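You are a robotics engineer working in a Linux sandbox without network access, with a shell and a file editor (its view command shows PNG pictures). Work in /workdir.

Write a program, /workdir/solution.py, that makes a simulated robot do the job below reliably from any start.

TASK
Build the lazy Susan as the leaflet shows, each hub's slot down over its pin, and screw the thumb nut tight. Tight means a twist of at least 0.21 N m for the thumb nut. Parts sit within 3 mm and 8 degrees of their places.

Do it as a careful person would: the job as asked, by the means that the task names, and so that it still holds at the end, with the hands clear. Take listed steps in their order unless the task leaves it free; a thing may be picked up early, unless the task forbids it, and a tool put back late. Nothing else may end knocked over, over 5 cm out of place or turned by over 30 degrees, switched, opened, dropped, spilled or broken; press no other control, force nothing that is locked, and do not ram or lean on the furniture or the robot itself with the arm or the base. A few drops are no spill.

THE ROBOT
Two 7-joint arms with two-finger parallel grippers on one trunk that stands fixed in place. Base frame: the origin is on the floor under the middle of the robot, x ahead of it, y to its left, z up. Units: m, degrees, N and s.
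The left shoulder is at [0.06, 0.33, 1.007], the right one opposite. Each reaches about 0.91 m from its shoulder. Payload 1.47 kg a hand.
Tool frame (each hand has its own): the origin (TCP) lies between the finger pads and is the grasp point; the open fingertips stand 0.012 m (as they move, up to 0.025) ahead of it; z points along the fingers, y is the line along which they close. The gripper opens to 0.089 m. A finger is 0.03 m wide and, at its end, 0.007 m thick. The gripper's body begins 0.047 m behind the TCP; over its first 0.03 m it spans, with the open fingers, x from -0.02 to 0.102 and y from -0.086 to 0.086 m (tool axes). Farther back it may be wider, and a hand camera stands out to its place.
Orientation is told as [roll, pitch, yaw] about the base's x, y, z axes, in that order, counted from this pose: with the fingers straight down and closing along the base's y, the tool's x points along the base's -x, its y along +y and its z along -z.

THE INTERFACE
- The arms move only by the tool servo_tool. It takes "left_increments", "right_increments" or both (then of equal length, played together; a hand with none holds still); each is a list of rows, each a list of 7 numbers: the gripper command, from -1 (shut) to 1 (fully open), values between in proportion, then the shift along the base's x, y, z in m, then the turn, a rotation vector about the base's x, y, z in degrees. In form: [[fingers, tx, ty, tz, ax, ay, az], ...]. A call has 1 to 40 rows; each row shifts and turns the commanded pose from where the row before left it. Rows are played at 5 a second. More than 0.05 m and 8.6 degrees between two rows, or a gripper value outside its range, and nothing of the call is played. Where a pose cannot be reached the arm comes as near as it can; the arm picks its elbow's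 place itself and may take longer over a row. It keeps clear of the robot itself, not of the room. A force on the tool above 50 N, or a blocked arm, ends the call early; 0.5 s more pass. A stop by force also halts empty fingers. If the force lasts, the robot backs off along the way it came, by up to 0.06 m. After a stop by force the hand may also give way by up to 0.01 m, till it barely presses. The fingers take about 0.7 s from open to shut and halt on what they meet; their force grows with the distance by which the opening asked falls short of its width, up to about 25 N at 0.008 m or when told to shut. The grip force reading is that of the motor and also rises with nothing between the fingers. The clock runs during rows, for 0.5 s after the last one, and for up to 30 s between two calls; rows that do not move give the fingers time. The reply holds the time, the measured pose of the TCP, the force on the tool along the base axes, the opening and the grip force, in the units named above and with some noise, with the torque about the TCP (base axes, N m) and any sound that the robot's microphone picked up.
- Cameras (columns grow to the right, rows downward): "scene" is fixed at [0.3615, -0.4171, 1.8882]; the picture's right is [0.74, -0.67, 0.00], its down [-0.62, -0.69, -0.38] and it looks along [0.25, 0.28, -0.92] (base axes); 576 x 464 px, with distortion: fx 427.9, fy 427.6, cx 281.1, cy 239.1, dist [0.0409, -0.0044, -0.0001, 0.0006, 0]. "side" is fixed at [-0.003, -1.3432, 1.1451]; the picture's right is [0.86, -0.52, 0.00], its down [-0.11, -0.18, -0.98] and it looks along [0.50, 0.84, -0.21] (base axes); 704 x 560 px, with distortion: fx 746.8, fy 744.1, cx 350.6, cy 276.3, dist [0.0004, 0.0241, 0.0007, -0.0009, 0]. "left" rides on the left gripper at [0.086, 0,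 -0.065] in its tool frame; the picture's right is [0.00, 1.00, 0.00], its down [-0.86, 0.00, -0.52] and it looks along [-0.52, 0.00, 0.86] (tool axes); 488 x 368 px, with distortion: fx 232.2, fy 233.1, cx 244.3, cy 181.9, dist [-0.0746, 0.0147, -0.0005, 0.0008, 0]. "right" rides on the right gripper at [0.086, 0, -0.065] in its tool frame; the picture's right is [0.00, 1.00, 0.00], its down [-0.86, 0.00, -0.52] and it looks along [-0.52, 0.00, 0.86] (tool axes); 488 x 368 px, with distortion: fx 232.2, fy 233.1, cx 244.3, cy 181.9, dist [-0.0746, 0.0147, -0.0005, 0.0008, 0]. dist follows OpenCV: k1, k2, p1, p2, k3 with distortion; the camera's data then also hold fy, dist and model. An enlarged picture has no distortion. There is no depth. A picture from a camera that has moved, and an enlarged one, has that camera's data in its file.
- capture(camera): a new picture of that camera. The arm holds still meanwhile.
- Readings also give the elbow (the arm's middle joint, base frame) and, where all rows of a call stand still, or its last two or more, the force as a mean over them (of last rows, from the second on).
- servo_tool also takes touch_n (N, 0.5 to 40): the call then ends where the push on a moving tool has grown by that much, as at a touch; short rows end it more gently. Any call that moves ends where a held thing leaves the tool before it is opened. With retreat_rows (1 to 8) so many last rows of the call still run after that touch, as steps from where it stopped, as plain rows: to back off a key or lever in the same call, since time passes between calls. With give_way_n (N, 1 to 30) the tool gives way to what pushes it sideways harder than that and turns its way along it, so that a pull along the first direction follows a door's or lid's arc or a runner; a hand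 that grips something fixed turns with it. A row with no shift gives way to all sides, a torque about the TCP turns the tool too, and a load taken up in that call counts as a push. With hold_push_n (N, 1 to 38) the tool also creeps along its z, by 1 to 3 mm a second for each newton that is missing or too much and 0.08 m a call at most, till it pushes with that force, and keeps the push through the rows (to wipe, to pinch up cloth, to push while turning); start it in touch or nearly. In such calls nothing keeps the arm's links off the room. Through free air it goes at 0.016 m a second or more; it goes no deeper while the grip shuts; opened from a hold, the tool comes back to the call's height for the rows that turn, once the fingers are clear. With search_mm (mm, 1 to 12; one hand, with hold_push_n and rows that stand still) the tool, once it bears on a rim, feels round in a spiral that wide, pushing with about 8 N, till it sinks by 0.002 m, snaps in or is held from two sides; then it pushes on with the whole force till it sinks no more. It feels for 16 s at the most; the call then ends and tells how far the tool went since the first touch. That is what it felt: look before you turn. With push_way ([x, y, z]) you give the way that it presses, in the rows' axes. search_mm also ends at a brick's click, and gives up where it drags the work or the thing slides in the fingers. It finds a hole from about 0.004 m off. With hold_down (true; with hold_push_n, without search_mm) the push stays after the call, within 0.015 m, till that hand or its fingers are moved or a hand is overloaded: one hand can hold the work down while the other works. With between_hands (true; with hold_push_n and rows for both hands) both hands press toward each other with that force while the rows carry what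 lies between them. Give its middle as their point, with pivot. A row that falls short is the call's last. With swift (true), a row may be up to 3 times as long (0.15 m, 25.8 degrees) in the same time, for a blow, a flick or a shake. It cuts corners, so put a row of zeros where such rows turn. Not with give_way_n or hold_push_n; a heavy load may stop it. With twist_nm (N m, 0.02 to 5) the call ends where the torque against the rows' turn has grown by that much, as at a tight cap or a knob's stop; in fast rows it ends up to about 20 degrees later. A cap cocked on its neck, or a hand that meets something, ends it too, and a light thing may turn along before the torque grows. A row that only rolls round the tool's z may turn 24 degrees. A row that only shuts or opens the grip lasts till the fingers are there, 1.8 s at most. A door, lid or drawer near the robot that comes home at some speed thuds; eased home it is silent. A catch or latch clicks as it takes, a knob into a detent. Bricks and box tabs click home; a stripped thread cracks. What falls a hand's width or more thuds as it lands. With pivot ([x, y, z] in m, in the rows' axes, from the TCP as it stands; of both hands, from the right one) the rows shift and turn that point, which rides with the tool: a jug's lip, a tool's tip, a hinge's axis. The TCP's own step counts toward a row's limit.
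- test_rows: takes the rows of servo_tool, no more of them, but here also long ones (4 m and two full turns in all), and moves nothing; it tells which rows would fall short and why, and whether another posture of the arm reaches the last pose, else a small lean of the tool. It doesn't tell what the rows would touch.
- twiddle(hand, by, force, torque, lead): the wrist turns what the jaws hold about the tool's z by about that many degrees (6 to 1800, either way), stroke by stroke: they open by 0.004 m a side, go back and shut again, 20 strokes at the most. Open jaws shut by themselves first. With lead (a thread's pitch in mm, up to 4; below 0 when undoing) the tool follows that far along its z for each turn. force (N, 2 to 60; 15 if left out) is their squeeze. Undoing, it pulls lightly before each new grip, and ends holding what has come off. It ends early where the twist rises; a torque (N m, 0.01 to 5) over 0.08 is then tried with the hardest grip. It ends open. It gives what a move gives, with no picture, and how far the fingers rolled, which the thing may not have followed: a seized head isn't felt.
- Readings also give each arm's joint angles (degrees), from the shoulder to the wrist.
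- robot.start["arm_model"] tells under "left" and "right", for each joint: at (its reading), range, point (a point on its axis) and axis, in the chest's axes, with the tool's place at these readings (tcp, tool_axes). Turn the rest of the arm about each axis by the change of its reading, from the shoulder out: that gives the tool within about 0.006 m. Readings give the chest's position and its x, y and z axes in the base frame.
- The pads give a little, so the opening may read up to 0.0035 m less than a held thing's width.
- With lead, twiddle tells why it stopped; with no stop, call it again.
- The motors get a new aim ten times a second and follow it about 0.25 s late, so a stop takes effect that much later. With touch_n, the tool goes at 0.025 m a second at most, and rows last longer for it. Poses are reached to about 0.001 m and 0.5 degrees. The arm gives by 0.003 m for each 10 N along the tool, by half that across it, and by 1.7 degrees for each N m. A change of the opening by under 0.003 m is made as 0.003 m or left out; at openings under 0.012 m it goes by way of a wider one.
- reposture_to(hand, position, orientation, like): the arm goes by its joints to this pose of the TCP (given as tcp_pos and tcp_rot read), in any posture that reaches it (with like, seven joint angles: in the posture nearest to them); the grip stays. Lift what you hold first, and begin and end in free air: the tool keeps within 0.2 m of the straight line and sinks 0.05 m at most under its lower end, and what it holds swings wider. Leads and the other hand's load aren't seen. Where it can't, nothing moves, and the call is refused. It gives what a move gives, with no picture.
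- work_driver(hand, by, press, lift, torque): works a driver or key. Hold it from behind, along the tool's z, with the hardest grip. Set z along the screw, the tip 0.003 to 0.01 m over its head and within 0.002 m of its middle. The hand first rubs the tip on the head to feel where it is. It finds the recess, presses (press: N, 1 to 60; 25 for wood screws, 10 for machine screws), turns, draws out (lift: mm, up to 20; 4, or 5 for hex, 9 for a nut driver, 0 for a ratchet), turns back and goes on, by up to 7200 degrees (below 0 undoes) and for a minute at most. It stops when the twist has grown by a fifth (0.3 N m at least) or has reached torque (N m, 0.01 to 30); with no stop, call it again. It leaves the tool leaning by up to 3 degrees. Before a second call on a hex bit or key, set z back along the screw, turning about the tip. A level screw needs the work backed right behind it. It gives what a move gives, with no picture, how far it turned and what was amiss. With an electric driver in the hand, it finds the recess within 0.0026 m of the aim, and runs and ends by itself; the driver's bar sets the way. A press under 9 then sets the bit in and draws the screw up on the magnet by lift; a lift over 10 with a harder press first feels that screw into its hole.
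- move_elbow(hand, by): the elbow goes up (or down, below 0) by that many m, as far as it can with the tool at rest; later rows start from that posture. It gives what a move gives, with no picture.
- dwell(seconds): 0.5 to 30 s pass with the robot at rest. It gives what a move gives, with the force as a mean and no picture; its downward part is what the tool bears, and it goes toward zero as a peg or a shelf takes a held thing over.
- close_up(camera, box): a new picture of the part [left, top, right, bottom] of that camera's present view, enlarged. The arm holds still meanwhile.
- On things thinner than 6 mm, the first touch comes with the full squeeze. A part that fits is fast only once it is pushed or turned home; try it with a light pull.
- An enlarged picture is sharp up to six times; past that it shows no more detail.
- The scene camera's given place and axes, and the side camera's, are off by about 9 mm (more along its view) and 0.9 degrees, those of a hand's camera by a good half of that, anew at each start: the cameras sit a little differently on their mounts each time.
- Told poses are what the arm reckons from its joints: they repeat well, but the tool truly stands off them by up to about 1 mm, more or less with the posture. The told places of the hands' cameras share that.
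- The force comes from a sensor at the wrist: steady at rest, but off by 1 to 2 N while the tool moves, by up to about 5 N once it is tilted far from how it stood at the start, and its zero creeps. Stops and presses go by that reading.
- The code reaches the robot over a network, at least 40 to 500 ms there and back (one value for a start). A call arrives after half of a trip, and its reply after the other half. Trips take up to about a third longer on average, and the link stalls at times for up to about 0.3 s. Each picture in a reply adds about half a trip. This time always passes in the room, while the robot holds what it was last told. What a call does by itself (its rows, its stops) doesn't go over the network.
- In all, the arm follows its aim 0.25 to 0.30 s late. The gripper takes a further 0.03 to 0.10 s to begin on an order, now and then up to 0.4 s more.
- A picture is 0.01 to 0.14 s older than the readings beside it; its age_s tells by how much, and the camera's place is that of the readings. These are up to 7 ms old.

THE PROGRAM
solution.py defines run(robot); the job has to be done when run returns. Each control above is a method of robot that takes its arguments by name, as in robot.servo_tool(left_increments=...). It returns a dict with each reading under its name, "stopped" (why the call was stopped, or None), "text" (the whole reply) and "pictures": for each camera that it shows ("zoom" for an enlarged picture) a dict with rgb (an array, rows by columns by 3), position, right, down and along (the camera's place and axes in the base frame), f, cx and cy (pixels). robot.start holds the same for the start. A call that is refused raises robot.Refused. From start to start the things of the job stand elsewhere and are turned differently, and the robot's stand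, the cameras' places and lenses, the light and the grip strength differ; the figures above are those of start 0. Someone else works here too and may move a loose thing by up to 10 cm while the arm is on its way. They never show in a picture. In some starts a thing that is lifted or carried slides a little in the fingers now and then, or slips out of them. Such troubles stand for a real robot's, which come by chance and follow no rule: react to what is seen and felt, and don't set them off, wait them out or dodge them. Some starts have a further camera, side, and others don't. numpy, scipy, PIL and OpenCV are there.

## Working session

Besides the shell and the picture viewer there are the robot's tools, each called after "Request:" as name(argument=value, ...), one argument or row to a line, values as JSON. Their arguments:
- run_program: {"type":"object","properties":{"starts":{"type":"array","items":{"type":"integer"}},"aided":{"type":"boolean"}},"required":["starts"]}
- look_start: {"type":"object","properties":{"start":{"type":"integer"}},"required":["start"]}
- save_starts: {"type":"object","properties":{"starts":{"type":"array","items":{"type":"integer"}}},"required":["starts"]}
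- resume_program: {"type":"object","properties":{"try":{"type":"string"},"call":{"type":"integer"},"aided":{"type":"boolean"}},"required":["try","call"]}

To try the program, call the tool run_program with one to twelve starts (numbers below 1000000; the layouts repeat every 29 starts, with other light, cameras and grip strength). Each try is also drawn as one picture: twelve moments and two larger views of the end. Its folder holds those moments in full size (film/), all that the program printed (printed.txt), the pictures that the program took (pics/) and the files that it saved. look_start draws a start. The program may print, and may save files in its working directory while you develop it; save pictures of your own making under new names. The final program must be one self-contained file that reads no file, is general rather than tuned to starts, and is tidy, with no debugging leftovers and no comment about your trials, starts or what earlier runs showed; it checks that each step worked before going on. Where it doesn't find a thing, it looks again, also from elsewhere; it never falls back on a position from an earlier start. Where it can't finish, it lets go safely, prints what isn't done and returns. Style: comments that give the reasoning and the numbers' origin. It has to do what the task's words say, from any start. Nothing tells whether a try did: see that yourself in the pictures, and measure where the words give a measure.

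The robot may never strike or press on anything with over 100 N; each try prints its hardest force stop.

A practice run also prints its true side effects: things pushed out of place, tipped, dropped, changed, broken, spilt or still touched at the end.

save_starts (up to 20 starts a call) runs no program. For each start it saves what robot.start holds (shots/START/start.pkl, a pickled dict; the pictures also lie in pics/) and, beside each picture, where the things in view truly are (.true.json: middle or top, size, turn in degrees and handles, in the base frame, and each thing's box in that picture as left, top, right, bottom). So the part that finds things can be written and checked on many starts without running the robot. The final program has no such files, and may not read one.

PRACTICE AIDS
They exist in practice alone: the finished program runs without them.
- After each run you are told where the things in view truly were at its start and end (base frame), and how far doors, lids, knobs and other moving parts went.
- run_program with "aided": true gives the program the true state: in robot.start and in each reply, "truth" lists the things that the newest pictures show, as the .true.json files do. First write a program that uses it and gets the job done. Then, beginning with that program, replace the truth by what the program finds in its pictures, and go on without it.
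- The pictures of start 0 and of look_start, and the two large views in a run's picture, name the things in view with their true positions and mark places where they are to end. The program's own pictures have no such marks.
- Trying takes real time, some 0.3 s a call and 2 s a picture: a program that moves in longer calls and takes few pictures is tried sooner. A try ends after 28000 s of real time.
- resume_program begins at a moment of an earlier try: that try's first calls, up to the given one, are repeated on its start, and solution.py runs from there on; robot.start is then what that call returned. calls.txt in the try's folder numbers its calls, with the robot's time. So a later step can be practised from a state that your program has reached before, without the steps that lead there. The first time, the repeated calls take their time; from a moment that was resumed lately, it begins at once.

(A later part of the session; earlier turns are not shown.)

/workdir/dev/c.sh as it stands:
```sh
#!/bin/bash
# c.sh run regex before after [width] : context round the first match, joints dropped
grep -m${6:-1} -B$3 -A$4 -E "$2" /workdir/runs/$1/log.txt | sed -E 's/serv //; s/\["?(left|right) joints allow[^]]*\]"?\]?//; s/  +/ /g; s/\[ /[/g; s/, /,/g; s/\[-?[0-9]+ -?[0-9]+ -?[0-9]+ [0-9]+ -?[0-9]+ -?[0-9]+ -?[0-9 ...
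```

Request:
run_program(
  starts=[11],
  aided=true,
)

```text
start 11: the program ran to its end; ended at 1063 s after 553 calls; force stops 0; side effects: none; picture: runs/036_start11/film.png
truly, at the start (base frame, m): carousel base middle [0.802, -0.084, 0.761], turned -84.0 degrees; carousel pole middle [0.574, -0.121, 0.759], turned 7.0 degrees; shelf pin middle [0.736, 0.078, 0.757], turned -61.0 degrees; shelf hub middle [0.562, 0.084, 0.751], turned -109.0 degrees; bearing ring middle [0.591, 0.207, 0.744], turned -75.0 degrees; carousel shelf middle [0.772, 0.258, 0.755], turned -92.0 degrees; shelf collar middle [0.559, 0.143, 0.747], turned -90.0 degrees; shelf pin middle [0.666, -0.284, 0.757], turned -109.0 degrees; shelf hub middle [0.655, -0.366, 0.751], turned -87.0 degrees; bearing ring middle [0.558, -0.312, 0.744], turned -99.0 degrees; carousel shelf middle [0.866, -0.373, 0.755], turned -100.0 degrees; shelf collar middle [0.557, -0.474, 0.747], turned -61.0 degrees; pivot plate middle [0.578, 0.389, 0.746], turned -79.0 degrees; thumb nut middle [0.555, -0.578, 0.747], turned -58.0 degrees; pole rest middle [0.574, -0.121, 0.749], turned -83.0 degrees; pin rest middle [0.666, -0.284, 0.748], turned -109.0 degrees
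truly, at the end (base frame, m): carousel base middle [0.72, -0.071, 0.761], turned -84.0 degrees; carousel pole middle [0.72, -0.071, 0.892], turned 94.0 degrees; shelf pin middle [0.72, -0.071, 0.801], turned -88.0 degrees; shelf hub middle [0.72, -0.071, 0.807], turned -88.0 degrees; bearing ring middle [0.72, -0.071, 0.937], turned -95.0 degrees; carousel shelf middle [0.72, -0.071, 0.841], turned -121.0 degrees; shelf collar middle [0.72, -0.071, 0.863], turned -105.0 degrees; shelf pin middle [0.719, -0.071, 0.916], turned -87.0 degrees; shelf hub middle [0.72, -0.071, 0.922], turned -89.0 degrees; bearing ring middle [0.72, -0.071, 0.822], turned -84.0 degrees; carousel shelf middle [0.72, -0.071, 0.956], turned -82.0 degrees; shelf collar middle [0.72, -0.071, 0.978], turned -27.0 degrees; pivot plate middle [0.72, -0.07, 1.013], turned -116.0 degrees; thumb nut middle [0.72, -0.071, 1.026], turned -6.0 degrees; pin rest middle [0.666, -0.284, 0.748], turned -109.0 degrees; pin rest middle [0.736, 0.079, 0.748], turned -61.0 degrees
[49 t94] stand the pole in the base: the tang and the socket are not to be seen
[550 t1053] The thumb nut took 0.34 N m.
[550 t1053] The lazy Susan is built.
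calls 553 time 1063 cpu 86
```

Request:
run_program(
  starts=[1,2,4,8,16,19,20,21,22,23,24,25],
  aided=true,
)

```text
start 1: the program ran to its end; ended at 988 s after 527 calls; force stops 0; side effects: none; picture: runs/037_start1/film.png
truly, at the start (base frame, m): carousel base middle [0.754, -0.104, 0.761], turned -95.0 degrees; carousel pole middle [0.573, -0.097, 0.759], turned -3.0 degrees; shelf pin middle [0.669, 0.049, 0.757], turned -77.0 degrees; shelf hub middle [0.577, 0.127, 0.751], turned -82.0 degrees; bearing ring middle [0.568, 0.207, 0.744], turned -85.0 degrees; carousel shelf middle [0.77, 0.244, 0.755], turned -86.0 degrees; shelf collar middle [0.578, 0.269, 0.747], turned -74.0 degrees; shelf pin middle [0.692, -0.261, 0.757], turned -79.0 degrees; shelf hub middle [0.662, -0.332, 0.751], turned -87.0 degrees; bearing ring middle [0.661, -0.484, 0.744], turned -80.0 degrees; carousel shelf middle [0.852, -0.438, 0.755], turned -95.0 degrees; shelf collar middle [0.673, -0.414, 0.747], turned -79.0 degrees; pivot plate middle [0.561, 0.376, 0.746], turned -87.0 degrees; thumb nut middle [0.644, -0.583, 0.747], turned -122.0 degrees; pole rest middle [0.574, -0.096, 0.749], turned -93.0 degrees; pin rest middle [0.669, 0.05, 0.748], turned -77.0 degrees
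truly, at the end (base frame, m): carousel base middle [0.754, -0.104, 0.761], turned -95.0 degrees; carousel pole middle [0.754, -0.104, 0.892], turned 83.0 degrees; shelf pin middle [0.754, -0.104, 0.916], turned -98.0 degrees; shelf hub middle [0.754, -0.104, 0.922], turned -98.0 degrees; bearing ring middle [0.753, -0.104, 0.822], turned -107.0 degrees; carousel shelf middle [0.754, -0.104, 0.841], turned -114.0 degrees; shelf collar middle [0.753, -0.104, 0.978], turned -98.0 degrees; shelf pin middle [0.754, -0.104, 0.801], turned -98.0 degrees; shelf hub middle [0.754, -0.104, 0.807], turned -98.0 degrees; bearing ring middle [0.753, -0.104, 0.937], turned -49.0 degrees; carousel shelf middle [0.753, -0.104, 0.956], turned -68.0 degrees; shelf collar middle [0.754, -0.103, 0.863], turned -59.0 degrees; pivot plate middle [0.754, -0.103, 1.013], turned -127.0 degrees; thumb nut middle [0.754, -0.104, 1.026], turned -80.0 degrees; pin rest middle [0.692, -0.261, 0.748], turned -79.0 degrees; pin rest middle [0.669, 0.05, 0.748], turned -77.0 degrees
[524 t978] The thumb nut took 0.31 N m.
[524 t978] The lazy Susan is built.
calls 527 time 988 cpu 82

start 2: the program ran to its end; ended at 1369 s after 747 calls; force stops 0; side effects: none; picture: runs/037_start2/film.png
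truly, at the start (base frame, m): carousel base middle [0.8, -0.095, 0.761], turned -82.0 degrees; carousel pole middle [0.592, -0.101, 0.759], turned -1.0 degrees; shelf pin middle [0.738, 0.08, 0.757], turned -90.0 degrees; shelf hub middle [0.57, 0.121, 0.751], turned -65.0 degrees; bearing ring middle [0.554, 0.214, 0.744], turned -98.0 degrees; carousel shelf middle [0.776, 0.254, 0.755], turned -98.0 degrees; shelf collar middle [0.554, 0.287, 0.747], turned -107.0 degrees; shelf pin middle [0.725, -0.256, 0.757], turned -81.0 degrees; shelf hub middle [0.568, -0.315, 0.751], turned -85.0 degrees; bearing ring middle [0.569, -0.382, 0.744], turned -90.0 degrees; carousel shelf middle [0.809, -0.459, 0.755], turned -81.0 degrees; shelf collar middle [0.625, -0.406, 0.747], turned -93.0 degrees; pivot plate middle [0.568, 0.375, 0.746], turned -105.0 degrees; thumb nut middle [0.577, -0.53, 0.747], turned -100.0 degrees; pole rest middle [0.593, -0.101, 0.749], turned -91.0 degrees; pin rest middle [0.725, -0.256, 0.748], turned -81.0 degrees
truly, at the end (base frame, m): carousel base middle [0.8, -0.095, 0.761], turned -82.0 degrees; carousel pole middle [0.8, -0.095, 0.892], turned 96.0 degrees; shelf pin middle [0.801, -0.095, 0.916], turned -85.0 degrees; shelf hub middle [0.8, -0.095, 0.922], turned -85.0 degrees; bearing ring middle [0.8, -0.095, 0.937], turned -115.0 degrees; carousel shelf middle [0.8, -0.095, 0.841], turned -125.0 degrees; shelf collar middle [0.8, -0.095, 0.978], turned -135.0 degrees; shelf pin middle [0.801, -0.095, 0.801], turned -85.0 degrees; shelf hub middle [0.8, -0.094, 0.807], turned -86.0 degrees; bearing ring middle [0.8, -0.095, 0.822], turned -69.0 degrees; carousel shelf middle [0.799, -0.095, 0.956], turned -56.0 degrees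; shelf collar middle [0.8, -0.095, 0.863], turned -70.0 degrees; pivot plate middle [0.799, -0.094, 1.013], turned -142.0 degrees; thumb nut middle [0.8, -0.095, 1.026], turned -54.0 degrees; pin rest middle [0.725, -0.255, 0.748], turned -81.0 degrees; pin rest middle [0.738, 0.08, 0.748], turned -90.0 degrees
[374 t676] screw the thumb nut tight: the right arm does not reach [ 0.79 -0.1   1.07]
[400 t715] screw the thumb nut tight: the right arm does not reach [ 0.79 -0.1   1.07]
[426 t754] screw the thumb nut tight: the right arm does not reach [ 0.79 -0.1   1.07]
[452 t793] screw the thumb nut tight: the right arm does not reach [ 0.79 -0.1   1.07]
[478 t832] screw the thumb nut tight: the right arm does not reach [ 0.79 -0.1   1.07]
[504 t870] screw the thumb nut tight: the right arm does not reach [ 0.79 -0.1   1.07]
[530 t908] screw the thumb nut tight: the right arm does not reach [ 0.79 -0.1   1.07]
[745 t1362] The thumb nut took 0.29 N m.
[745 t1362] The lazy Susan is built.
calls 747 time 1369 cpu 101

start 4: the program ran to its end; ended at 1126 s after 504 calls; force stops 0; side effects: none; picture: runs/037_start4/film.png
truly, at the start (base frame, m): carousel base middle [0.74, -0.125, 0.761], turned -90.0 degrees; carousel pole middle [0.559, -0.077, 0.759], turned -2.0 degrees; shelf pin middle [0.756, 0.053, 0.757], turned -92.0 degrees; shelf hub middle [0.582, 0.131, 0.751], turned -95.0 degrees; bearing ring middle [0.593, 0.196, 0.744], turned -88.0 degrees; carousel shelf middle [0.764, 0.243, 0.755], turned -91.0 degrees; shelf collar middle [0.559, 0.315, 0.747], turned -77.0 degrees; shelf pin middle [0.673, -0.306, 0.757], turned -102.0 degrees; shelf hub middle [0.565, -0.324, 0.751], turned -115.0 degrees; bearing ring middle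 [0.605, -0.412, 0.744], turned -68.0 degrees; carousel shelf middle [0.876, -0.402, 0.755], turned -99.0 degrees; shelf collar middle [0.678, -0.498, 0.747], turned -114.0 degrees; pivot plate middle [0.567, 0.388, 0.746], turned -106.0 degrees; thumb nut middle [0.677, -0.578, 0.747], turned -103.0 degrees; pole rest middle [0.56, -0.077, 0.749], turned -92.0 degrees
truly, at the end (base frame, m): carousel base middle [0.74, -0.125, 0.761], turned -90.0 degrees; carousel pole middle [0.74, -0.125, 0.892], turned 87.0 degrees; shelf pin middle [0.74, -0.125, 0.801], turned -94.0 degrees; shelf hub middle [0.74, -0.125, 0.922], turned -95.0 degrees; bearing ring middle [0.741, -0.125, 0.937], turned -111.0 degrees; carousel shelf middle [0.741, -0.125, 0.956], turned -120.0 degrees; shelf collar middle [0.74, -0.125, 0.978], turned -113.0 degrees; shelf pin middle [0.74, -0.125, 0.916], turned -95.0 degrees; shelf hub middle [0.741, -0.125, 0.807], turned -94.0 degrees; bearing ring middle [0.74, -0.125, 0.822], turned -46.0 degrees; carousel shelf middle [0.74, -0.124, 0.841], turned -81.0 degrees; shelf collar middle [0.74, -0.124, 0.863], turned -87.0 degrees; pivot plate middle [0.74, -0.124, 1.013], turned -152.0 degrees; thumb nut middle [0.74, -0.125, 1.026], turned -65.0 degrees; pin rest middle [0.672, -0.307, 0.748], turned -102.0 degrees; pin rest middle [0.756, 0.054, 0.748], turned -92.0 degrees
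[501 t1115] The thumb nut took 0.35 N m.
[501 t1115] The lazy Susan is built.
calls 504 time 1126 cpu 80

start 8: the program ran to its end; ended at 1097 s after 523 calls; force stops 0; side effects: none; picture: runs/037_start8/film.png
truly, at the start (base frame, m): carousel base middle [0.736, -0.095, 0.761], turned -94.0 degrees; carousel pole middle [0.547, -0.082, 0.759], turned 3.0 degrees; shelf pin middle [0.677, 0.075, 0.757], turned -81.0 degrees; shelf hub middle [0.563, 0.116, 0.751], turned -91.0 degrees; bearing ring middle [0.59, 0.182, 0.744], turned -95.0 degrees; carousel shelf middle [0.772, 0.252, 0.755], turned -85.0 degrees; shelf collar middle [0.546, 0.262, 0.747], turned -94.0 degrees; shelf pin middle [0.669, -0.266, 0.757], turned -85.0 degrees; shelf hub middle [0.56, -0.27, 0.751], turned -103.0 degrees; bearing ring middle [0.596, -0.394, 0.744], turned -76.0 degrees; carousel shelf middle [0.803, -0.437, 0.755], turned -95.0 degrees; shelf collar middle [0.552, -0.488, 0.747], turned -66.0 degrees; pivot plate middle [0.575, 0.38, 0.746], turned -81.0 degrees; thumb nut middle [0.563, -0.553, 0.747], turned -94.0 degrees; pole rest middle [0.548, -0.082, 0.749], turned -87.0 degrees; pin rest middle [0.669, -0.266, 0.748], turned -85.0 degrees
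truly, at the end (base frame, m): carousel base middle [0.736, -0.095, 0.761], turned -94.0 degrees; carousel pole middle [0.736, -0.095, 0.892], turned 84.0 degrees; shelf pin middle [0.736, -0.095, 0.801], turned -97.0 degrees; shelf hub middle [0.737, -0.095, 0.922], turned -98.0 degrees; bearing ring middle [0.735, -0.094, 0.822], turned -115.0 degrees; carousel shelf middle [0.736, -0.095, 0.956], turned -113.0 degrees; shelf collar middle [0.736, -0.094, 0.863], turned -122.0 degrees; shelf pin middle [0.737, -0.095, 0.916], turned -97.0 degrees; shelf hub middle [0.736, -0.095, 0.807], turned -97.0 degrees; bearing ring middle [0.736, -0.095, 0.937], turned -52.0 degrees; carousel shelf middle [0.736, -0.094, 0.841], turned -71.0 degrees; shelf collar middle [0.736, -0.095, 0.978], turned -31.0 degrees; pivot plate middle [0.736, -0.094, 1.013], turned -121.0 degrees; thumb nut middle [0.736, -0.095, 1.026], turned -58.0 degrees; pin rest middle [0.669, -0.266, 0.748], turned -85.0 degrees; pin rest middle [0.677, 0.076, 0.748], turned -81.0 degrees
[520 t1086] The thumb nut took 0.44 N m.
[520 t1086] The lazy Susan is built.
calls 523 time 1097 cpu 81

start 16: the program ran to its end; ended at 102 s after 46 calls; force stops 0; side effects: carousel pole is still touched; picture: runs/037_start16/film.png
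truly, at the start (base frame, m): carousel base middle [0.724, -0.109, 0.761], turned -88.0 degrees; carousel pole middle [0.571, -0.102, 0.759], turned 4.0 degrees; shelf pin middle [0.697, 0.04, 0.757], turned -90.0 degrees; shelf hub middle [0.575, 0.112, 0.751], turned -75.0 degrees; bearing ring middle [0.583, 0.192, 0.744], turned -65.0 degrees; carousel shelf middle [0.755, 0.225, 0.755], turned -90.0 degrees; shelf collar middle [0.558, 0.269, 0.747], turned -86.0 degrees; shelf pin middle [0.638, -0.278, 0.757], turned -80.0 degrees; shelf hub middle [0.636, -0.408, 0.751], turned -77.0 degrees; bearing ring middle [0.555, -0.363, 0.744], turned -101.0 degrees; carousel shelf middle [0.851, -0.395, 0.755], turned -102.0 degrees; shelf collar middle [0.548, -0.463, 0.747], turned -97.0 degrees; pivot plate middle [0.699, 0.418, 0.746], turned -123.0 degrees; thumb nut middle [0.608, -0.524, 0.747], turned -65.0 degrees; pin rest middle [0.638, -0.277, 0.748], turned -80.0 degrees; pole rest middle [0.572, -0.101, 0.749], turned -86.0 degrees
truly, at the end (base frame, m): carousel base middle [0.724, -0.109, 0.761], turned -88.0 degrees; carousel pole middle [0.724, -0.11, 0.933], turned 97.0 degrees; shelf pin middle [0.697, 0.04, 0.757], turned -90.0 degrees; shelf hub middle [0.575, 0.112, 0.751], turned -75.0 degrees; bearing ring middle [0.583, 0.192, 0.744], turned -65.0 degrees; carousel shelf middle [0.755, 0.225, 0.755], turned -90.0 degrees; shelf collar middle [0.558, 0.269, 0.747], turned -86.0 degrees; shelf pin middle [0.638, -0.278, 0.757], turned -80.0 degrees; shelf hub middle [0.636, -0.408, 0.751], turned -77.0 degrees; bearing ring middle [0.555, -0.363, 0.744], turned -101.0 degrees; carousel shelf middle [0.851, -0.395, 0.755], turned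 -102.0 degrees; shelf collar middle [0.548, -0.463, 0.747], turned -97.0 degrees; pivot plate middle [0.699, 0.418, 0.746], turned -123.0 degrees; thumb nut middle [0.608, -0.524, 0.747], turned -65.0 degrees; pin rest middle [0.697, 0.041, 0.748], turned -90.0 degrees; pole rest middle [0.572, -0.101, 0.749], turned -86.0 degrees
g
    packed = [_pack(x) for x in a]; r = f(*a, **k)
                                        ~^^^^^^^^^
  File "solution.py", line 609, in locate_tang
    x, shares = locate(views, model, starts, [0.005] * 3 + [0.02, 0.02, 0.1] + [0.003, 0.003, 0.001, 0.01], 0.015, 0.0004, drift=0.0007)
                ~~~~~~^^^^^^^^^^^^^^^^^^^^^^^^^^^^^^^^^^^^^^^^^^^^^^^^^^^^^^^^^^^^^^^^^^^^^^^^^^^^^^^^^^^^^^^^^^^^^^^^^^^^^^^^^^^^^^^^^^
  File "solution.py", line 334, in locate
    slopes = np.array([(misfits(change + 0.01 * one) - misfit) / 0.01 for one in np.eye(len(change))]).T
                        ~~~~~~~^^^^^^^^^^^^^^^^^^^^^
  File "solution.py", line 327, in misfits
    return np.concatenate([((view.project(outline[0]) - e.pixels) * e.across).sum(1)
                             ~~~~~~~~~~~~~~~~~~~~~~~~~^~~~~~~~~~
ValueError: operands could not be broadcast together with shapes (120,2) (108,2) 

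calls 46 time 102 cpu 22

start 19: the program ran to its end; ended at 1118 s after 595 calls; force stops 0; side effects: none; picture: runs/037_start19/film.png
truly, at the start (base frame, m): carousel base middle [0.789, -0.094, 0.761], turned -88.0 degrees; carousel pole middle [0.557, -0.14, 0.759], turned -1.0 degrees; shelf pin middle [0.627, 0.079, 0.757], turned -59.0 degrees; shelf hub middle [0.556, 0.139, 0.751], turned -94.0 degrees; bearing ring middle [0.561, 0.207, 0.744], turned -81.0 degrees; carousel shelf middle [0.764, 0.253, 0.755], turned -89.0 degrees; shelf collar middle [0.596, 0.264, 0.747], turned -83.0 degrees; shelf pin middle [0.673, -0.262, 0.757], turned -78.0 degrees; shelf hub middle [0.653, -0.334, 0.751], turned -107.0 degrees; bearing ring middle [0.559, -0.401, 0.744], turned -72.0 degrees; carousel shelf middle [0.857, -0.455, 0.755], turned -75.0 degrees; shelf collar middle [0.588, -0.464, 0.747], turned -90.0 degrees; pivot plate middle [0.589, 0.331, 0.746], turned -95.0 degrees; thumb nut middle [0.642, -0.484, 0.747], turned -60.0 degrees; pole rest middle [0.558, -0.14, 0.749], turned -91.0 degrees; pin rest middle [0.627, 0.079, 0.748], turned -59.0 degrees
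truly, at the end (base frame, m): carousel base middle [0.789, -0.094, 0.761], turned -88.0 degrees; carousel pole middle [0.789, -0.094, 0.892], turned 90.0 degrees; shelf pin middle [0.789, -0.094, 0.916], turned -92.0 degrees; shelf hub middle [0.79, -0.094, 0.922], turned -92.0 degrees; bearing ring middle [0.789, -0.095, 0.937], turned -103.0 degrees; carousel shelf middle [0.79, -0.094, 0.841], turned -110.0 degrees; shelf collar middle [0.789, -0.094, 0.863], turned -126.0 degrees; shelf pin middle [0.789, -0.094, 0.801], turned -91.0 degrees; shelf hub middle [0.789, -0.094, 0.807], turned -92.0 degrees; bearing ring middle [0.789, -0.095, 0.822], turned -49.0 degrees; carousel shelf middle [0.789, -0.094, 0.956], turned -51.0 degrees; shelf collar middle [0.789, -0.094, 0.978], turned -61.0 degrees; pivot plate middle [0.789, -0.094, 1.013], turned -72.0 degrees; thumb nut middle [0.789, -0.094, 1.026], turned -21.0 degrees; pin rest middle [0.673, -0.262, 0.748], turned -78.0 degrees; pin rest middle [0.628, 0.078, 0.748], turned -59.0 degrees
[195 t346] fit the lower collar: the left arm does not reach [ 0.78 -0.09  1.07]
[385 t664] fit the pivot plate: the plate slipped out of the fingers
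[593 t1111] The thumb nut took 0.31 N m.
[593 t1111] The lazy Susan is built.
calls 595 time 1118 cpu 91

start 20: the program ran to its end; ended at 1179 s after 526 calls; force stops 0; side effects: none; picture: runs/037_start20/film.png
truly, at the start (base frame, m): carousel base middle [0.772, -0.109, 0.761], turned -94.0 degrees; carousel pole middle [0.55, -0.118, 0.759], turned 1.0 degrees; shelf pin middle [0.674, 0.071, 0.757], turned -67.0 degrees; shelf hub middle [0.561, 0.1, 0.751], turned -100.0 degrees; bearing ring middle [0.582, 0.168, 0.744], turned -77.0 degrees; carousel shelf middle [0.756, 0.26, 0.755], turned -91.0 degrees; shelf collar middle [0.575, 0.296, 0.747], turned -106.0 degrees; shelf pin middle [0.672, -0.269, 0.757], turned -85.0 degrees; shelf hub middle [0.573, -0.305, 0.751], turned -101.0 degrees; bearing ring middle [0.566, -0.376, 0.744], turned -99.0 degrees; carousel shelf middle [0.77, -0.442, 0.755], turned -90.0 degrees; shelf collar middle [0.566, -0.488, 0.747], turned -99.0 degrees; pivot plate middle [0.573, 0.365, 0.746], turned -85.0 degrees; thumb nut middle [0.585, -0.585, 0.747], turned -109.0 degrees; pole rest middle [0.551, -0.118, 0.749], turned -89.0 degrees; pin rest middle [0.672, -0.269, 0.748], turned -85.0 degrees
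truly, at the end (base frame, m): carousel base middle [0.772, -0.109, 0.761], turned -94.0 degrees; carousel pole middle [0.772, -0.109, 0.892], turned 83.0 degrees; shelf pin middle [0.772, -0.109, 0.916], turned -100.0 degrees; shelf hub middle [0.773, -0.109, 0.922], turned -101.0 degrees; bearing ring middle [0.772, -0.109, 0.822], turned -85.0 degrees; carousel shelf middle [0.772, -0.109, 0.956], turned -119.0 degrees; shelf collar middle [0.772, -0.109, 0.978], turned -140.0 degrees; shelf pin middle [0.773, -0.109, 0.801], turned -99.0 degrees; shelf hub middle [0.773, -0.109, 0.807], turned -98.0 degrees; bearing ring middle [0.772, -0.109, 0.937], turned -79.0 degrees; carousel shelf middle [0.772, -0.109, 0.841], turned -67.0 degrees; shelf collar middle [0.772, -0.109, 0.863], turned -67.0 degrees; pivot plate middle [0.772, -0.109, 1.013], turned -111.0 degrees; thumb nut middle [0.772, -0.109, 1.026], turned -61.0 degrees; pin rest middle [0.672, -0.269, 0.748], turned -84.0 degrees; pin rest middle [0.674, 0.071, 0.748], turned -66.0 degrees
[523 t1168] The thumb nut took 0.29 N m.
[523 t1168] The lazy Susan is built.
calls 526 time 1179 cpu 82

start 21: the program ran to its end; ended at 1251 s after 641 calls; force stops 0; side effects: none; picture: runs/037_start21/film.png
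truly, at the start (base frame, m): carousel base middle [0.802, -0.106, 0.761], turned -88.0 degrees; carousel pole middle [0.588, -0.111, 0.759], turned 0.0 degrees; shelf pin middle [0.638, 0.067, 0.757], turned -112.0 degrees; shelf hub middle [0.57, 0.081, 0.751], turned -83.0 degrees; bearing ring middle [0.579, 0.21, 0.744], turned -99.0 degrees; carousel shelf middle [0.767, 0.254, 0.755], turned -83.0 degrees; shelf collar middle [0.57, 0.289, 0.747], turned -110.0 degrees; shelf pin middle [0.758, -0.281, 0.757], turned -73.0 degrees; shelf hub middle [0.577, -0.334, 0.751], turned -96.0 degrees; bearing ring middle [0.663, -0.276, 0.744], turned -97.0 degrees; carousel shelf middle [0.763, -0.468, 0.755], turned -87.0 degrees; shelf collar middle [0.582, -0.494, 0.747], turned -102.0 degrees; pivot plate middle [0.563, 0.385, 0.746], turned -81.0 degrees; thumb nut middle [0.568, -0.577, 0.747], turned -91.0 degrees; pole rest middle [0.589, -0.111, 0.749], turned -90.0 degrees; pin rest middle [0.638, 0.067, 0.748], turned -112.0 degrees
truly, at the end (base frame, m): carousel base middle [0.802, -0.106, 0.761], turned -88.0 degrees; carousel pole middle [0.802, -0.106, 0.892], turned 92.0 degrees; shelf pin middle [0.801, -0.106, 0.916], turned -88.0 degrees; shelf hub middle [0.803, -0.106, 0.922], turned -90.0 degrees; bearing ring middle [0.802, -0.106, 0.937], turned -115.0 degrees; carousel shelf middle [0.803, -0.107, 0.841], turned -105.0 degrees; shelf collar middle [0.803, -0.106, 0.978], turned -136.0 degrees; shelf pin middle [0.803, -0.106, 0.801], turned -88.0 degrees; shelf hub middle [0.802, -0.106, 0.807], turned -88.0 degrees; bearing ring middle [0.802, -0.106, 0.822], turned -85.0 degrees; carousel shelf middle [0.803, -0.106, 0.956],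 turned -58.0 degrees; shelf collar middle [0.802, -0.107, 0.863], turned -66.0 degrees; pivot plate middle [0.803, -0.106, 1.013], turned -117.0 degrees; thumb nut middle [0.566, -0.573, 0.747], turned -100.0 degrees; pin rest middle [0.758, -0.281, 0.748], turned -73.0 degrees; pin rest middle [0.638, 0.067, 0.748], turned -112.0 degrees
[105 t232] fit the lower hub: the hub is not where it was seen
[109 t238] fit the lower hub: the hub is not where it was seen
[401 t829] screw the thumb nut tight: the right arm does not reach [ 0.79 -0.11  1.07]
[427 t874] screw the thumb nut tight: the right arm does not reach [ 0.79 -0.11  1.07]
[453 t919] screw the thumb nut tight: the right arm does not reach [ 0.79 -0.11  1.07]
[479 t965] screw the thumb nut tight: the right arm does not reach [ 0.79 -0.12  1.07]
[505 t1011] screw the thumb nut tight: the right arm does not reach [ 0.79 -0.11  1.07]
[531 t1055] screw the thumb nut tight: the right arm does not reach [ 0.79 -0.11  1.07]
[557 t1100] screw the thumb nut tight: the right arm does not reach [ 0.79 -0.11  1.07]
[583 t1145] screw the thumb nut tight: the right arm does not reach [ 0.79 -0.11  1.07]
[609 t1189] screw the thumb nut tight: the right arm does not reach [ 0.79 -0.11  1.07]
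[635 t1235] screw the thumb nut tight: the right arm does not reach [ 0.79 -0.11  1.07]
[635 t1235] Stopped: ten attempts failed. Not done: screw the thumb nut tight.
calls 641 time 1251 cpu 114

start 22: the program ran to its end; ended at 1213 s after 609 calls; force stops 0; side effects: none; picture: runs/037_start22/film.png
truly, at the start (base frame, m): carousel base middle [0.753, -0.102, 0.761], turned -94.0 degrees; carousel pole middle [0.552, -0.081, 0.759], turned 3.0 degrees; shelf pin middle [0.644, 0.071, 0.757], turned -79.0 degrees; shelf hub middle [0.567, 0.108, 0.751], turned -84.0 degrees; bearing ring middle [0.574, 0.205, 0.744], turned -78.0 degrees; carousel shelf middle [0.774, 0.253, 0.755], turned -97.0 degrees; shelf collar middle [0.555, 0.267, 0.747], turned -82.0 degrees; shelf pin middle [0.627, -0.3, 0.757], turned -101.0 degrees; shelf hub middle [0.661, -0.408, 0.751], turned -69.0 degrees; bearing ring middle [0.576, -0.365, 0.744], turned -74.0 degrees; carousel shelf middle [0.868, -0.446, 0.755], turned -107.0 degrees; shelf collar middle [0.566, -0.46, 0.747], turned -86.0 degrees; pivot plate middle [0.581, 0.362, 0.746], turned -101.0 degrees; thumb nut middle [0.644, -0.486, 0.747], turned -60.0 degrees; pole rest middle [0.553, -0.081, 0.749], turned -87.0 degrees; pin rest middle [0.644, 0.071, 0.748], turned -79.0 degrees
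truly, at the end (base frame, m): carousel base middle [0.753, -0.102, 0.761], turned -94.0 degrees; carousel pole middle [0.753, -0.102, 0.892], turned 83.0 degrees; shelf pin middle [0.753, -0.102, 0.801], turned -98.0 degrees; shelf hub middle [0.753, -0.102, 0.807], turned -98.0 degrees; bearing ring middle [0.753, -0.102, 0.937], turned -103.0 degrees; carousel shelf middle [0.754, -0.101, 0.841], turned -126.0 degrees; shelf collar middle [0.753, -0.101, 0.978], turned -114.0 degrees; shelf pin middle [0.754, -0.102, 0.916], turned -97.0 degrees; shelf hub middle [0.753, -0.102, 0.922], turned -97.0 degrees; bearing ring middle [0.753, -0.102, 0.822], turned -54.0 degrees; carousel shelf middle [0.753, -0.102, 0.956], turned -84.0 degrees; shelf collar middle [0.754, -0.101, 0.863], turned -57.0 degrees; pivot plate middle [0.753, -0.101, 1.013], turned -135.0 degrees; thumb nut middle [0.753, -0.102, 1.026], turned -29.0 degrees; pin rest middle [0.627, -0.301, 0.748], turned -101.0 degrees; pin rest middle [0.644, 0.071, 0.748], turned -79.0 degrees
[306 t593] fit the upper ring: the ring lay awkwardly
[422 t798] screw the thumb nut tight: the pole's top is not where it was seen
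[440 t829] screw the thumb nut tight: the pole's top is not where it was seen
[607 t1206] The thumb nut took 0.34 N m.
[607 t1206] The lazy Susan is built.
calls 609 time 1213 cpu 97

start 23: the program ran to its end; ended at 365 s after 146 calls; force stops 0; side effects: none; picture: runs/037_start23/film.png
truly, at the start (base frame, m): carousel base middle [0.728, -0.105, 0.761], turned -85.0 degrees; carousel pole middle [0.565, -0.06, 0.759], turned -4.0 degrees; shelf pin middle [0.739, 0.071, 0.757], turned -93.0 degrees; shelf hub middle [0.571, 0.134, 0.751], turned -97.0 degrees; bearing ring middle [0.558, 0.205, 0.744], turned -88.0 degrees; carousel shelf middle [0.754, 0.232, 0.755], turned -90.0 degrees; shelf collar middle [0.563, 0.288, 0.747], turned -53.0 degrees; shelf pin middle [0.693, -0.268, 0.757], turned -86.0 degrees; shelf hub middle [0.572, -0.335, 0.751], turned -103.0 degrees; bearing ring middle [0.549, -0.407, 0.744], turned -86.0 degrees; carousel shelf middle [0.751, -0.432, 0.755], turned -90.0 degrees; shelf collar middle [0.575, -0.472, 0.747], turned -109.0 degrees; pivot plate middle [0.57, 0.387, 0.746], turned -76.0 degrees; thumb nut middle [0.608, -0.602, 0.747], turned -104.0 degrees; pole rest middle [0.566, -0.06, 0.749], turned -94.0 degrees
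truly, at the end (base frame, m): carousel base middle [0.728, -0.105, 0.761], turned -85.0 degrees; carousel pole middle [0.727, -0.104, 0.892], turned 95.0 degrees; shelf pin middle [0.739, 0.071, 0.757], turned -93.0 degrees; shelf hub middle [0.571, 0.134, 0.751], turned -97.0 degrees; bearing ring middle [0.558, 0.205, 0.744], turned -88.0 degrees; carousel shelf middle [0.754, 0.232, 0.755], turned -90.0 degrees; shelf collar middle [0.563, 0.288, 0.747], turned -53.0 degrees; shelf pin middle [0.693, -0.268, 0.757], turned -86.0 degrees; shelf hub middle [0.572, -0.335, 0.751], turned -103.0 degrees; bearing ring middle [0.549, -0.407, 0.744], turned -86.0 degrees; carousel shelf middle [0.751, -0.432, 0.755], turned -90.0 degrees; shelf collar middle [0.575, -0.472, 0.747], turned -109.0 degrees; pivot plate middle [0.57, 0.387, 0.746], turned -76.0 degrees; thumb nut middle [0.608, -0.602, 0.747], turned -104.0 degrees; pin rest middle [0.693, -0.267, 0.748], turned -86.0 degrees; pin rest middle [0.739, 0.071, 0.748], turned -93.0 degrees
[62 t155] fit the lower pin: the fingers cannot get at the pin
[72 t178] fit the lower pin: the fingers cannot get at the pin
[81 t202] fit the lower pin: the fingers cannot get at the pin
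[90 t224] fit the lower pin: the fingers cannot get at the pin
[100 t248] fit the lower pin: the fingers cannot get at the pin
[109 t270] fit the lower pin: the fingers cannot get at the pin
[118 t293] fit the lower pin: the fingers cannot get at the pin
[127 t314] fit the lower pin: the fingers cannot get at the pin
[136 t337] fit the lower pin: the fingers cannot get at the pin
[145 t360] fit the lower pin: the fingers cannot get at the pin
[145 t360] Stopped: ten attempts failed. Not done: fit the lower pin, fit the lower hub, fit the lower ring, fit the lower shelf, fit the lower collar, fit the upper pin, fit the upper hub, fit the upper ring, fit the upper shelf, fit the upper collar, fit the pivot plate, screw the thumb nut tight.
calls 146 time 364 cpu 92

start 24: the program ran to its end; ended at 1056 s after 518 calls; force stops 0; side effects: none; picture: runs/037_start24/film.png
truly, at the start (base frame, m): carousel base middle [0.766, -0.099, 0.761], turned -104.0 degrees; carousel pole middle [0.571, -0.126, 0.759], turned -6.0 degrees; shelf pin middle [0.663, 0.069, 0.757], turned -101.0 degrees; shelf hub middle [0.563, 0.124, 0.751], turned -101.0 degrees; bearing ring middle [0.585, 0.195, 0.744], turned -90.0 degrees; carousel shelf middle [0.76, 0.237, 0.755], turned -90.0 degrees; shelf collar middle [0.565, 0.306, 0.747], turned -66.0 degrees; shelf pin middle [0.645, -0.295, 0.757], turned -67.0 degrees; shelf hub middle [0.563, -0.308, 0.751], turned -115.0 degrees; bearing ring middle [0.615, -0.402, 0.744], turned -58.0 degrees; carousel shelf middle [0.818, -0.429, 0.755], turned -88.0 degrees; shelf collar middle [0.582, -0.523, 0.747], turned -66.0 degrees; pivot plate middle [0.575, 0.383, 0.746], turned -106.0 degrees;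 thumb nut middle [0.703, -0.612, 0.747], turned -57.0 degrees; pole rest middle [0.572, -0.126, 0.749], turned -96.0 degrees; pin rest middle [0.644, -0.294, 0.748], turned -67.0 degrees
truly, at the end (base frame, m): carousel base middle [0.766, -0.099, 0.761], turned -104.0 degrees; carousel pole middle [0.766, -0.099, 0.892], turned 74.0 degrees; shelf pin middle [0.765, -0.099, 0.801], turned -106.0 degrees; shelf hub middle [0.766, -0.099, 0.922], turned -108.0 degrees; bearing ring middle [0.766, -0.1, 0.937], turned -109.0 degrees; carousel shelf middle [0.765, -0.099, 0.956], turned -116.0 degrees; shelf collar middle [0.766, -0.099, 0.863], turned -97.0 degrees; shelf pin middle [0.765, -0.099, 0.916], turned -107.0 degrees; shelf hub middle [0.766, -0.099, 0.807], turned -106.0 degrees; bearing ring middle [0.765, -0.099, 0.822], turned -34.0 degrees; carousel shelf middle [0.766, -0.099, 0.841], turned -65.0 degrees; shelf collar middle [0.765, -0.099, 0.978], turned -37.0 degrees; pivot plate middle [0.765, -0.099, 1.013], turned -136.0 degrees; thumb nut middle [0.766, -0.099, 1.026], turned -15.0 degrees; pin rest middle [0.645, -0.295, 0.748], turned -67.0 degrees; pin rest middle [0.663, 0.069, 0.748], turned -101.0 degrees
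[516 t1048] The thumb nut took 0.30 N m.
[516 t1048] The lazy Susan is built.
calls 518 time 1056 cpu 80

start 25: the program ran to its end; ended at 110 s after 47 calls; force stops 0; side effects: carousel pole is still touched; picture: runs/037_start25/film.png
truly, at the start (base frame, m): carousel base middle [0.729, -0.099, 0.761], turned -91.0 degrees; carousel pole middle [0.563, -0.125, 0.759], turned 1.0 degrees; shelf pin middle [0.734, 0.068, 0.757], turned -104.0 degrees; shelf hub middle [0.573, 0.109, 0.751], turned -90.0 degrees; bearing ring middle [0.584, 0.179, 0.744], turned -87.0 degrees; carousel shelf middle [0.764, 0.237, 0.755], turned -90.0 degrees; shelf collar middle [0.552, 0.25, 0.747], turned -89.0 degrees; shelf pin middle [0.638, -0.251, 0.757], turned -92.0 degrees; shelf hub middle [0.6, -0.324, 0.751], turned -114.0 degrees; bearing ring middle [0.557, -0.411, 0.744], turned -85.0 degrees; carousel shelf middle [0.843, -0.418, 0.755], turned -103.0 degrees; shelf collar middle [0.64, -0.404, 0.747], turned -110.0 degrees; pivot plate middle [0.568, 0.361, 0.746], turned -107.0 degrees; thumb nut middle [0.553, -0.552, 0.747], turned -125.0 degrees; pole rest middle [0.564, -0.125, 0.749], turned -89.0 degrees; pin rest middle [0.638, -0.251, 0.748], turned -92.0 degrees
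truly, at the end (base frame, m): carousel base middle [0.729, -0.099, 0.761], turned -91.0 degrees; carousel pole middle [0.73, -0.098, 0.932], turned 99.0 degrees; shelf pin middle [0.734, 0.068, 0.757], turned -104.0 degrees; shelf hub middle [0.573, 0.109, 0.751], turned -90.0 degrees; bearing ring middle [0.584, 0.179, 0.744], turned -87.0 degrees; carousel shelf middle [0.764, 0.237, 0.755], turned -90.0 degrees; shelf collar middle [0.552, 0.25, 0.747], turned -89.0 degrees; shelf pin middle [0.638, -0.251, 0.757], turned -92.0 degrees; shelf hub middle [0.6, -0.324, 0.751], turned -114.0 degrees; bearing ring middle [0.557, -0.411, 0.744], turned -85.0 degrees; carousel shelf middle [0.843, -0.418, 0.755], turned -103.0 degrees; shelf collar middle [0.64, -0.404, 0.747], turned -110.0 degrees; pivot plate middle [0.568, 0.361, 0.746], turned -107.0 degrees; thumb nut middle [0.553, -0.552, 0.747], turned -125.0 degrees; pin rest middle [0.734, 0.068, 0.748], turned -104.0 degrees; pole rest middle [0.564, -0.125, 0.749], turned -89.0 degrees
g
    packed = [_pack(x) for x in a]; r = f(*a, **k)
                                        ~^^^^^^^^^
  File "solution.py", line 609, in locate_tang
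    x, shares = locate(views, model, starts, [0.005] * 3 + [0.02, 0.02, 0.1] + [0.003, 0.003, 0.001, 0.01], 0.015, 0.0004, drift=0.0007)
                ~~~~~~^^^^^^^^^^^^^^^^^^^^^^^^^^^^^^^^^^^^^^^^^^^^^^^^^^^^^^^^^^^^^^^^^^^^^^^^^^^^^^^^^^^^^^^^^^^^^^^^^^^^^^^^^^^^^^^^^^
  File "solution.py", line 334, in locate
    slopes = np.array([(misfits(change + 0.01 * one) - misfit) / 0.01 for one in np.eye(len(change))]).T
                        ~~~~~~~^^^^^^^^^^^^^^^^^^^^^
  File "solution.py", line 327, in misfits
    return np.concatenate([((view.project(outline[0]) - e.pixels) * e.across).sum(1)
                             ~~~~~~~~~~~~~~~~~~~~~~~~~^~~~~~~~~~
ValueError: operands could not be broadcast together with shapes (120,2) (108,2) 

calls 47 time 109 cpu 23
```

```bash
cd /workdir && dev/c.sh 037_start23 'cannot get at' 10 1 190; echo; sed -n '/== screw/,/does not reach/p' runs/037_start21/log.txt | sed -E 's/serv //; s/  +/ /g; s/\[ /[/g' | tail -18 | cut -c1-260; echo; sed -n '/== fit the lower collar/,/does not reach/p' runs/037_start19/log.txt | sed -E 's/serv //; s/  +/ /g; s/\[ /[/g' | tail -13 | cut -c1-260
```

```text
55 t136 r 5 [0.652 -0.2674 0.9258] az68 F [-0.2,-0.3,-0.3] M 0.02 o 0.0488  
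56 t140 repo r 0 [0.5796 -0.3049 0.9003] az8 F [-0.1,-0.2,0.2] M 0.08 o 0.0488  
== fit the lower pin
57 t144 l 11 [0.5489 0.32 0.8895] az-0 F [0.2,0.2,-0.3] M -0.03 o 0.0888  
58 t146 r 4 [0.6082 -0.2758 0.8345] az6 F [-0.2,0.1,0.0] M 0.03 o 0.0196  
 ~ map 59 pin(0.694,-0.268;0.90) shelf(0.749,-0.429;0.93)
60 zoom r pin[0.693,-0.268,0.757]y-86t90 hub[0.572,-0.335,0.751]y-103t0
61 t155 r 8 [0.6223 -0.22 0.836 ] az-34 F [0.0,-0.1,-0.1] M 0.06 o 0.0196  
62 zoom r pin[0.693,-0.268,0.757]y-86t90 hub[0.572,-0.335,0.751]y-103t0
 ~ locate_lying_pin (V60 V62) -> ([0.6939 -0.2678 0.7561] R[-2.9 90. 2.9] 0.952)
!! fit the lower pin: the fingers cannot get at the pin
63 t159 r 8 [0.5491 -0.439 0.8907] az-0 F [-0.1,-0.2,0.0] M 0.07 o 0.0168  

387 t809 r 8 [0.5566 -0.5712 0.7686] az-26 F [-0.4, 0.0, -0.1] M 0.05 o 0.0476 [0 51 -29 138 -6 -65 25] touch 
388 t810 r 3 [0.5566 -0.5712 0.7686] az-26 F [-0.4, 0.3, -0.2] M 0.02 o 0.032 [0 51 -29 138 -6 -65 25] 
389 t812 r 6 [0.5561 -0.5714 0.8132] az-26 F [-0.3, 0.6, -0.7] M -0.03 o 0.032 [2 41 -31 142 -8 -60 23] 
390 t817 r 15 [0.746 -0.1677 1.0696] az47 F [-0.5, 0.0, -0.4] M -0.05 o 0.032 [5 49 -20 48 -108 -59 104] 
391 zoom r nut[0.755, -0.158, 1.049]y-18t1 plate[0.803, -0.106, 1.013]y-117t0
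 ~ locate_held V391 nut -> ([0.7547 -0.1572 1.0395] R[0.1 -0.1 72.5] 0.923)
392 zoom r nut[0.755, -0.158, 1.049]y-18t1 plate[0.803, -0.106, 1.013]y-117t0
 ~ locate_pole_top V392 -> ([0.8027 -0.1049 1.0056] 0.912)
393 t819 r 4 [0.7577 -0.1543 1.0704] az47 F [0.0, -0.1, -0.5] M 0.02 o 0.032 [4 59 -24 28 -108 -62 115] ['right hand out of reach, approached as far as the arm can: row 1 (row 1: the arm is stretched; short by 0.018 ']
394 t820 r 2 [0.7577 -0.1546 1.0702] az47 F [0.0, 0.3, -0.2] M -0.02 o 0.032 [4 59 -24 28 -108 -62 115] 
395 t822 move r 0 [0.7577 -0.1546 1.0701] az47 F [-0.1, 0.2, -0.2] M -0.02 o 0.032 [4 59 -24 28 -108 -62 115] ['right hand out of reach, approached as far as the arm can: row 1']
396 t823 r 4 [0.7578 -0.1524 1.069 ] az47 F [0.1, -0.1, -0.8] M 0.02 o 0.032 [4 59 -24 28 -108 -62 115] ['right hand out of reach, approached as far as the arm can: row 1 (row 1: the arm is stretched; short by 0.025 ']
397 t824 r 2 [0.7578 -0.1524 1.069 ] az47 F [0.3, 0.0, -0.8] M 0.03 o 0.032 [4 59 -24 28 -108 -62 115] 
398 t825 move r 0 [0.7578 -0.1524 1.069 ] az47 F [0.0, -0.3, -0.9] M 0.03 o 0.032 [4 59 -24 28 -108 -62 115] ['right hand out of reach, approached as far as the arm can: row 1']
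399 t826 r 4 [0.7582 -0.1511 1.0677] az47 F [-0.2, -0.1, -0.1] M -0.01 o 0.032 [4 59 -24 28 -108 -62 115] ['right hand out of reach, approached as far as the arm can: row 1 (row 1: the arm is stretched; short by 0.025 ']
400 t828 r 2 [0.7578 -0.1502 1.0676] az47 F [-0.2, 0.1, -0.2] M -0.03 o 0.032 [4 59 -24 28 -108 -62 115] 
401 t829 move r 0 [0.7578 -0.1502 1.0676] az47 F [0.0, 0.2, 0.1] M -0.01 o 0.032 [4 59 -24 28 -108 -62 115] ['right hand out of reach, approached as far as the arm can: row 1']
!! screw the thumb nut tight: the right arm does not reach [0.79 -0.11 1.07]

 ~ locate_held V185 collar -> ([0.7292 -0.059 1.0431] R[0.2 -0.1 -37.8] 0.961)
186 zoom l collar[0.73, -0.058, 1.049]y-121t0 pole[0.79, -0.094, 0.892]y92t0
 ~ locate_pole_top V186 -> ([0.7895 -0.0952 1.0076] 0.947)
187 t339 l 4 [0.73 -0.0622 1.0694] az-30 F [-1.2, -0.7, -0.3] M 0.15 o 0.032 [21 60 60 29 110 -46 -158] ['left hand out of reach, approached as far as the arm can: row 1 (row 1: the arm is stretched; short by 0.021 m']
188 t340 l 2 [0.7311 -0.0609 1.0698] az-30 F [-0.8, -0.4, -0.2] M 0.08 o 0.032 [21 60 60 29 110 -46 -158] 
189 t341 move l 0 [0.7311 -0.0609 1.0699] az-30 F [-0.9, -0.5, -0.1] M 0.1 o 0.032 [21 60 60 29 110 -46 -158] ['left hand out of reach, approached as far as the arm can: row 1']
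190 t342 l 4 [0.7307 -0.0615 1.0689] az-30 F [-0.9, -0.4, -0.2] M 0.1 o 0.032 [20 61 65 29 105 -47 -157] ['left hand out of reach, approached as far as the arm can: row 1 (row 1: the arm is stretched; short by 0.027 m']
191 t343 l 2 [0.731 -0.0613 1.0694] az-30 F [-0.9, -0.4, -0.2] M 0.09 o 0.032 [20 61 64 29 105 -47 -157] 
192 t344 move l 0 [0.731 -0.0613 1.0693] az-30 F [-0.9, -0.4, -0.2] M 0.11 o 0.032 [20 61 64 29 105 -47 -157] ['left hand out of reach, approached as far as the arm can: row 1']
193 t344 l 4 [0.7313 -0.0613 1.068 ] az-30 F [-1.1, -0.6, -0.2] M 0.14 o 0.032 [19 62 70 30 100 -48 -156] ['left hand out of reach, approached as far as the arm can: row 1 (row 1: the arm is stretched; short by 0.027 m']
194 t346 l 2 [0.7314 -0.0611 1.0682] az-30 F [-0.8, -0.5, -0.1] M 0.11 o 0.032 [19 62 70 30 100 -48 -156] 
195 t346 move l 0 [0.7314 -0.0612 1.0682] az-30 F [-0.9, -0.5, -0.3] M 0.11 o 0.032 [19 62 70 30 100 -48 -156] ['left hand out of reach, approached as far as the arm can: row 1']
!! fit the lower collar: the left arm does not reach [0.78 -0.09 1.07]
```

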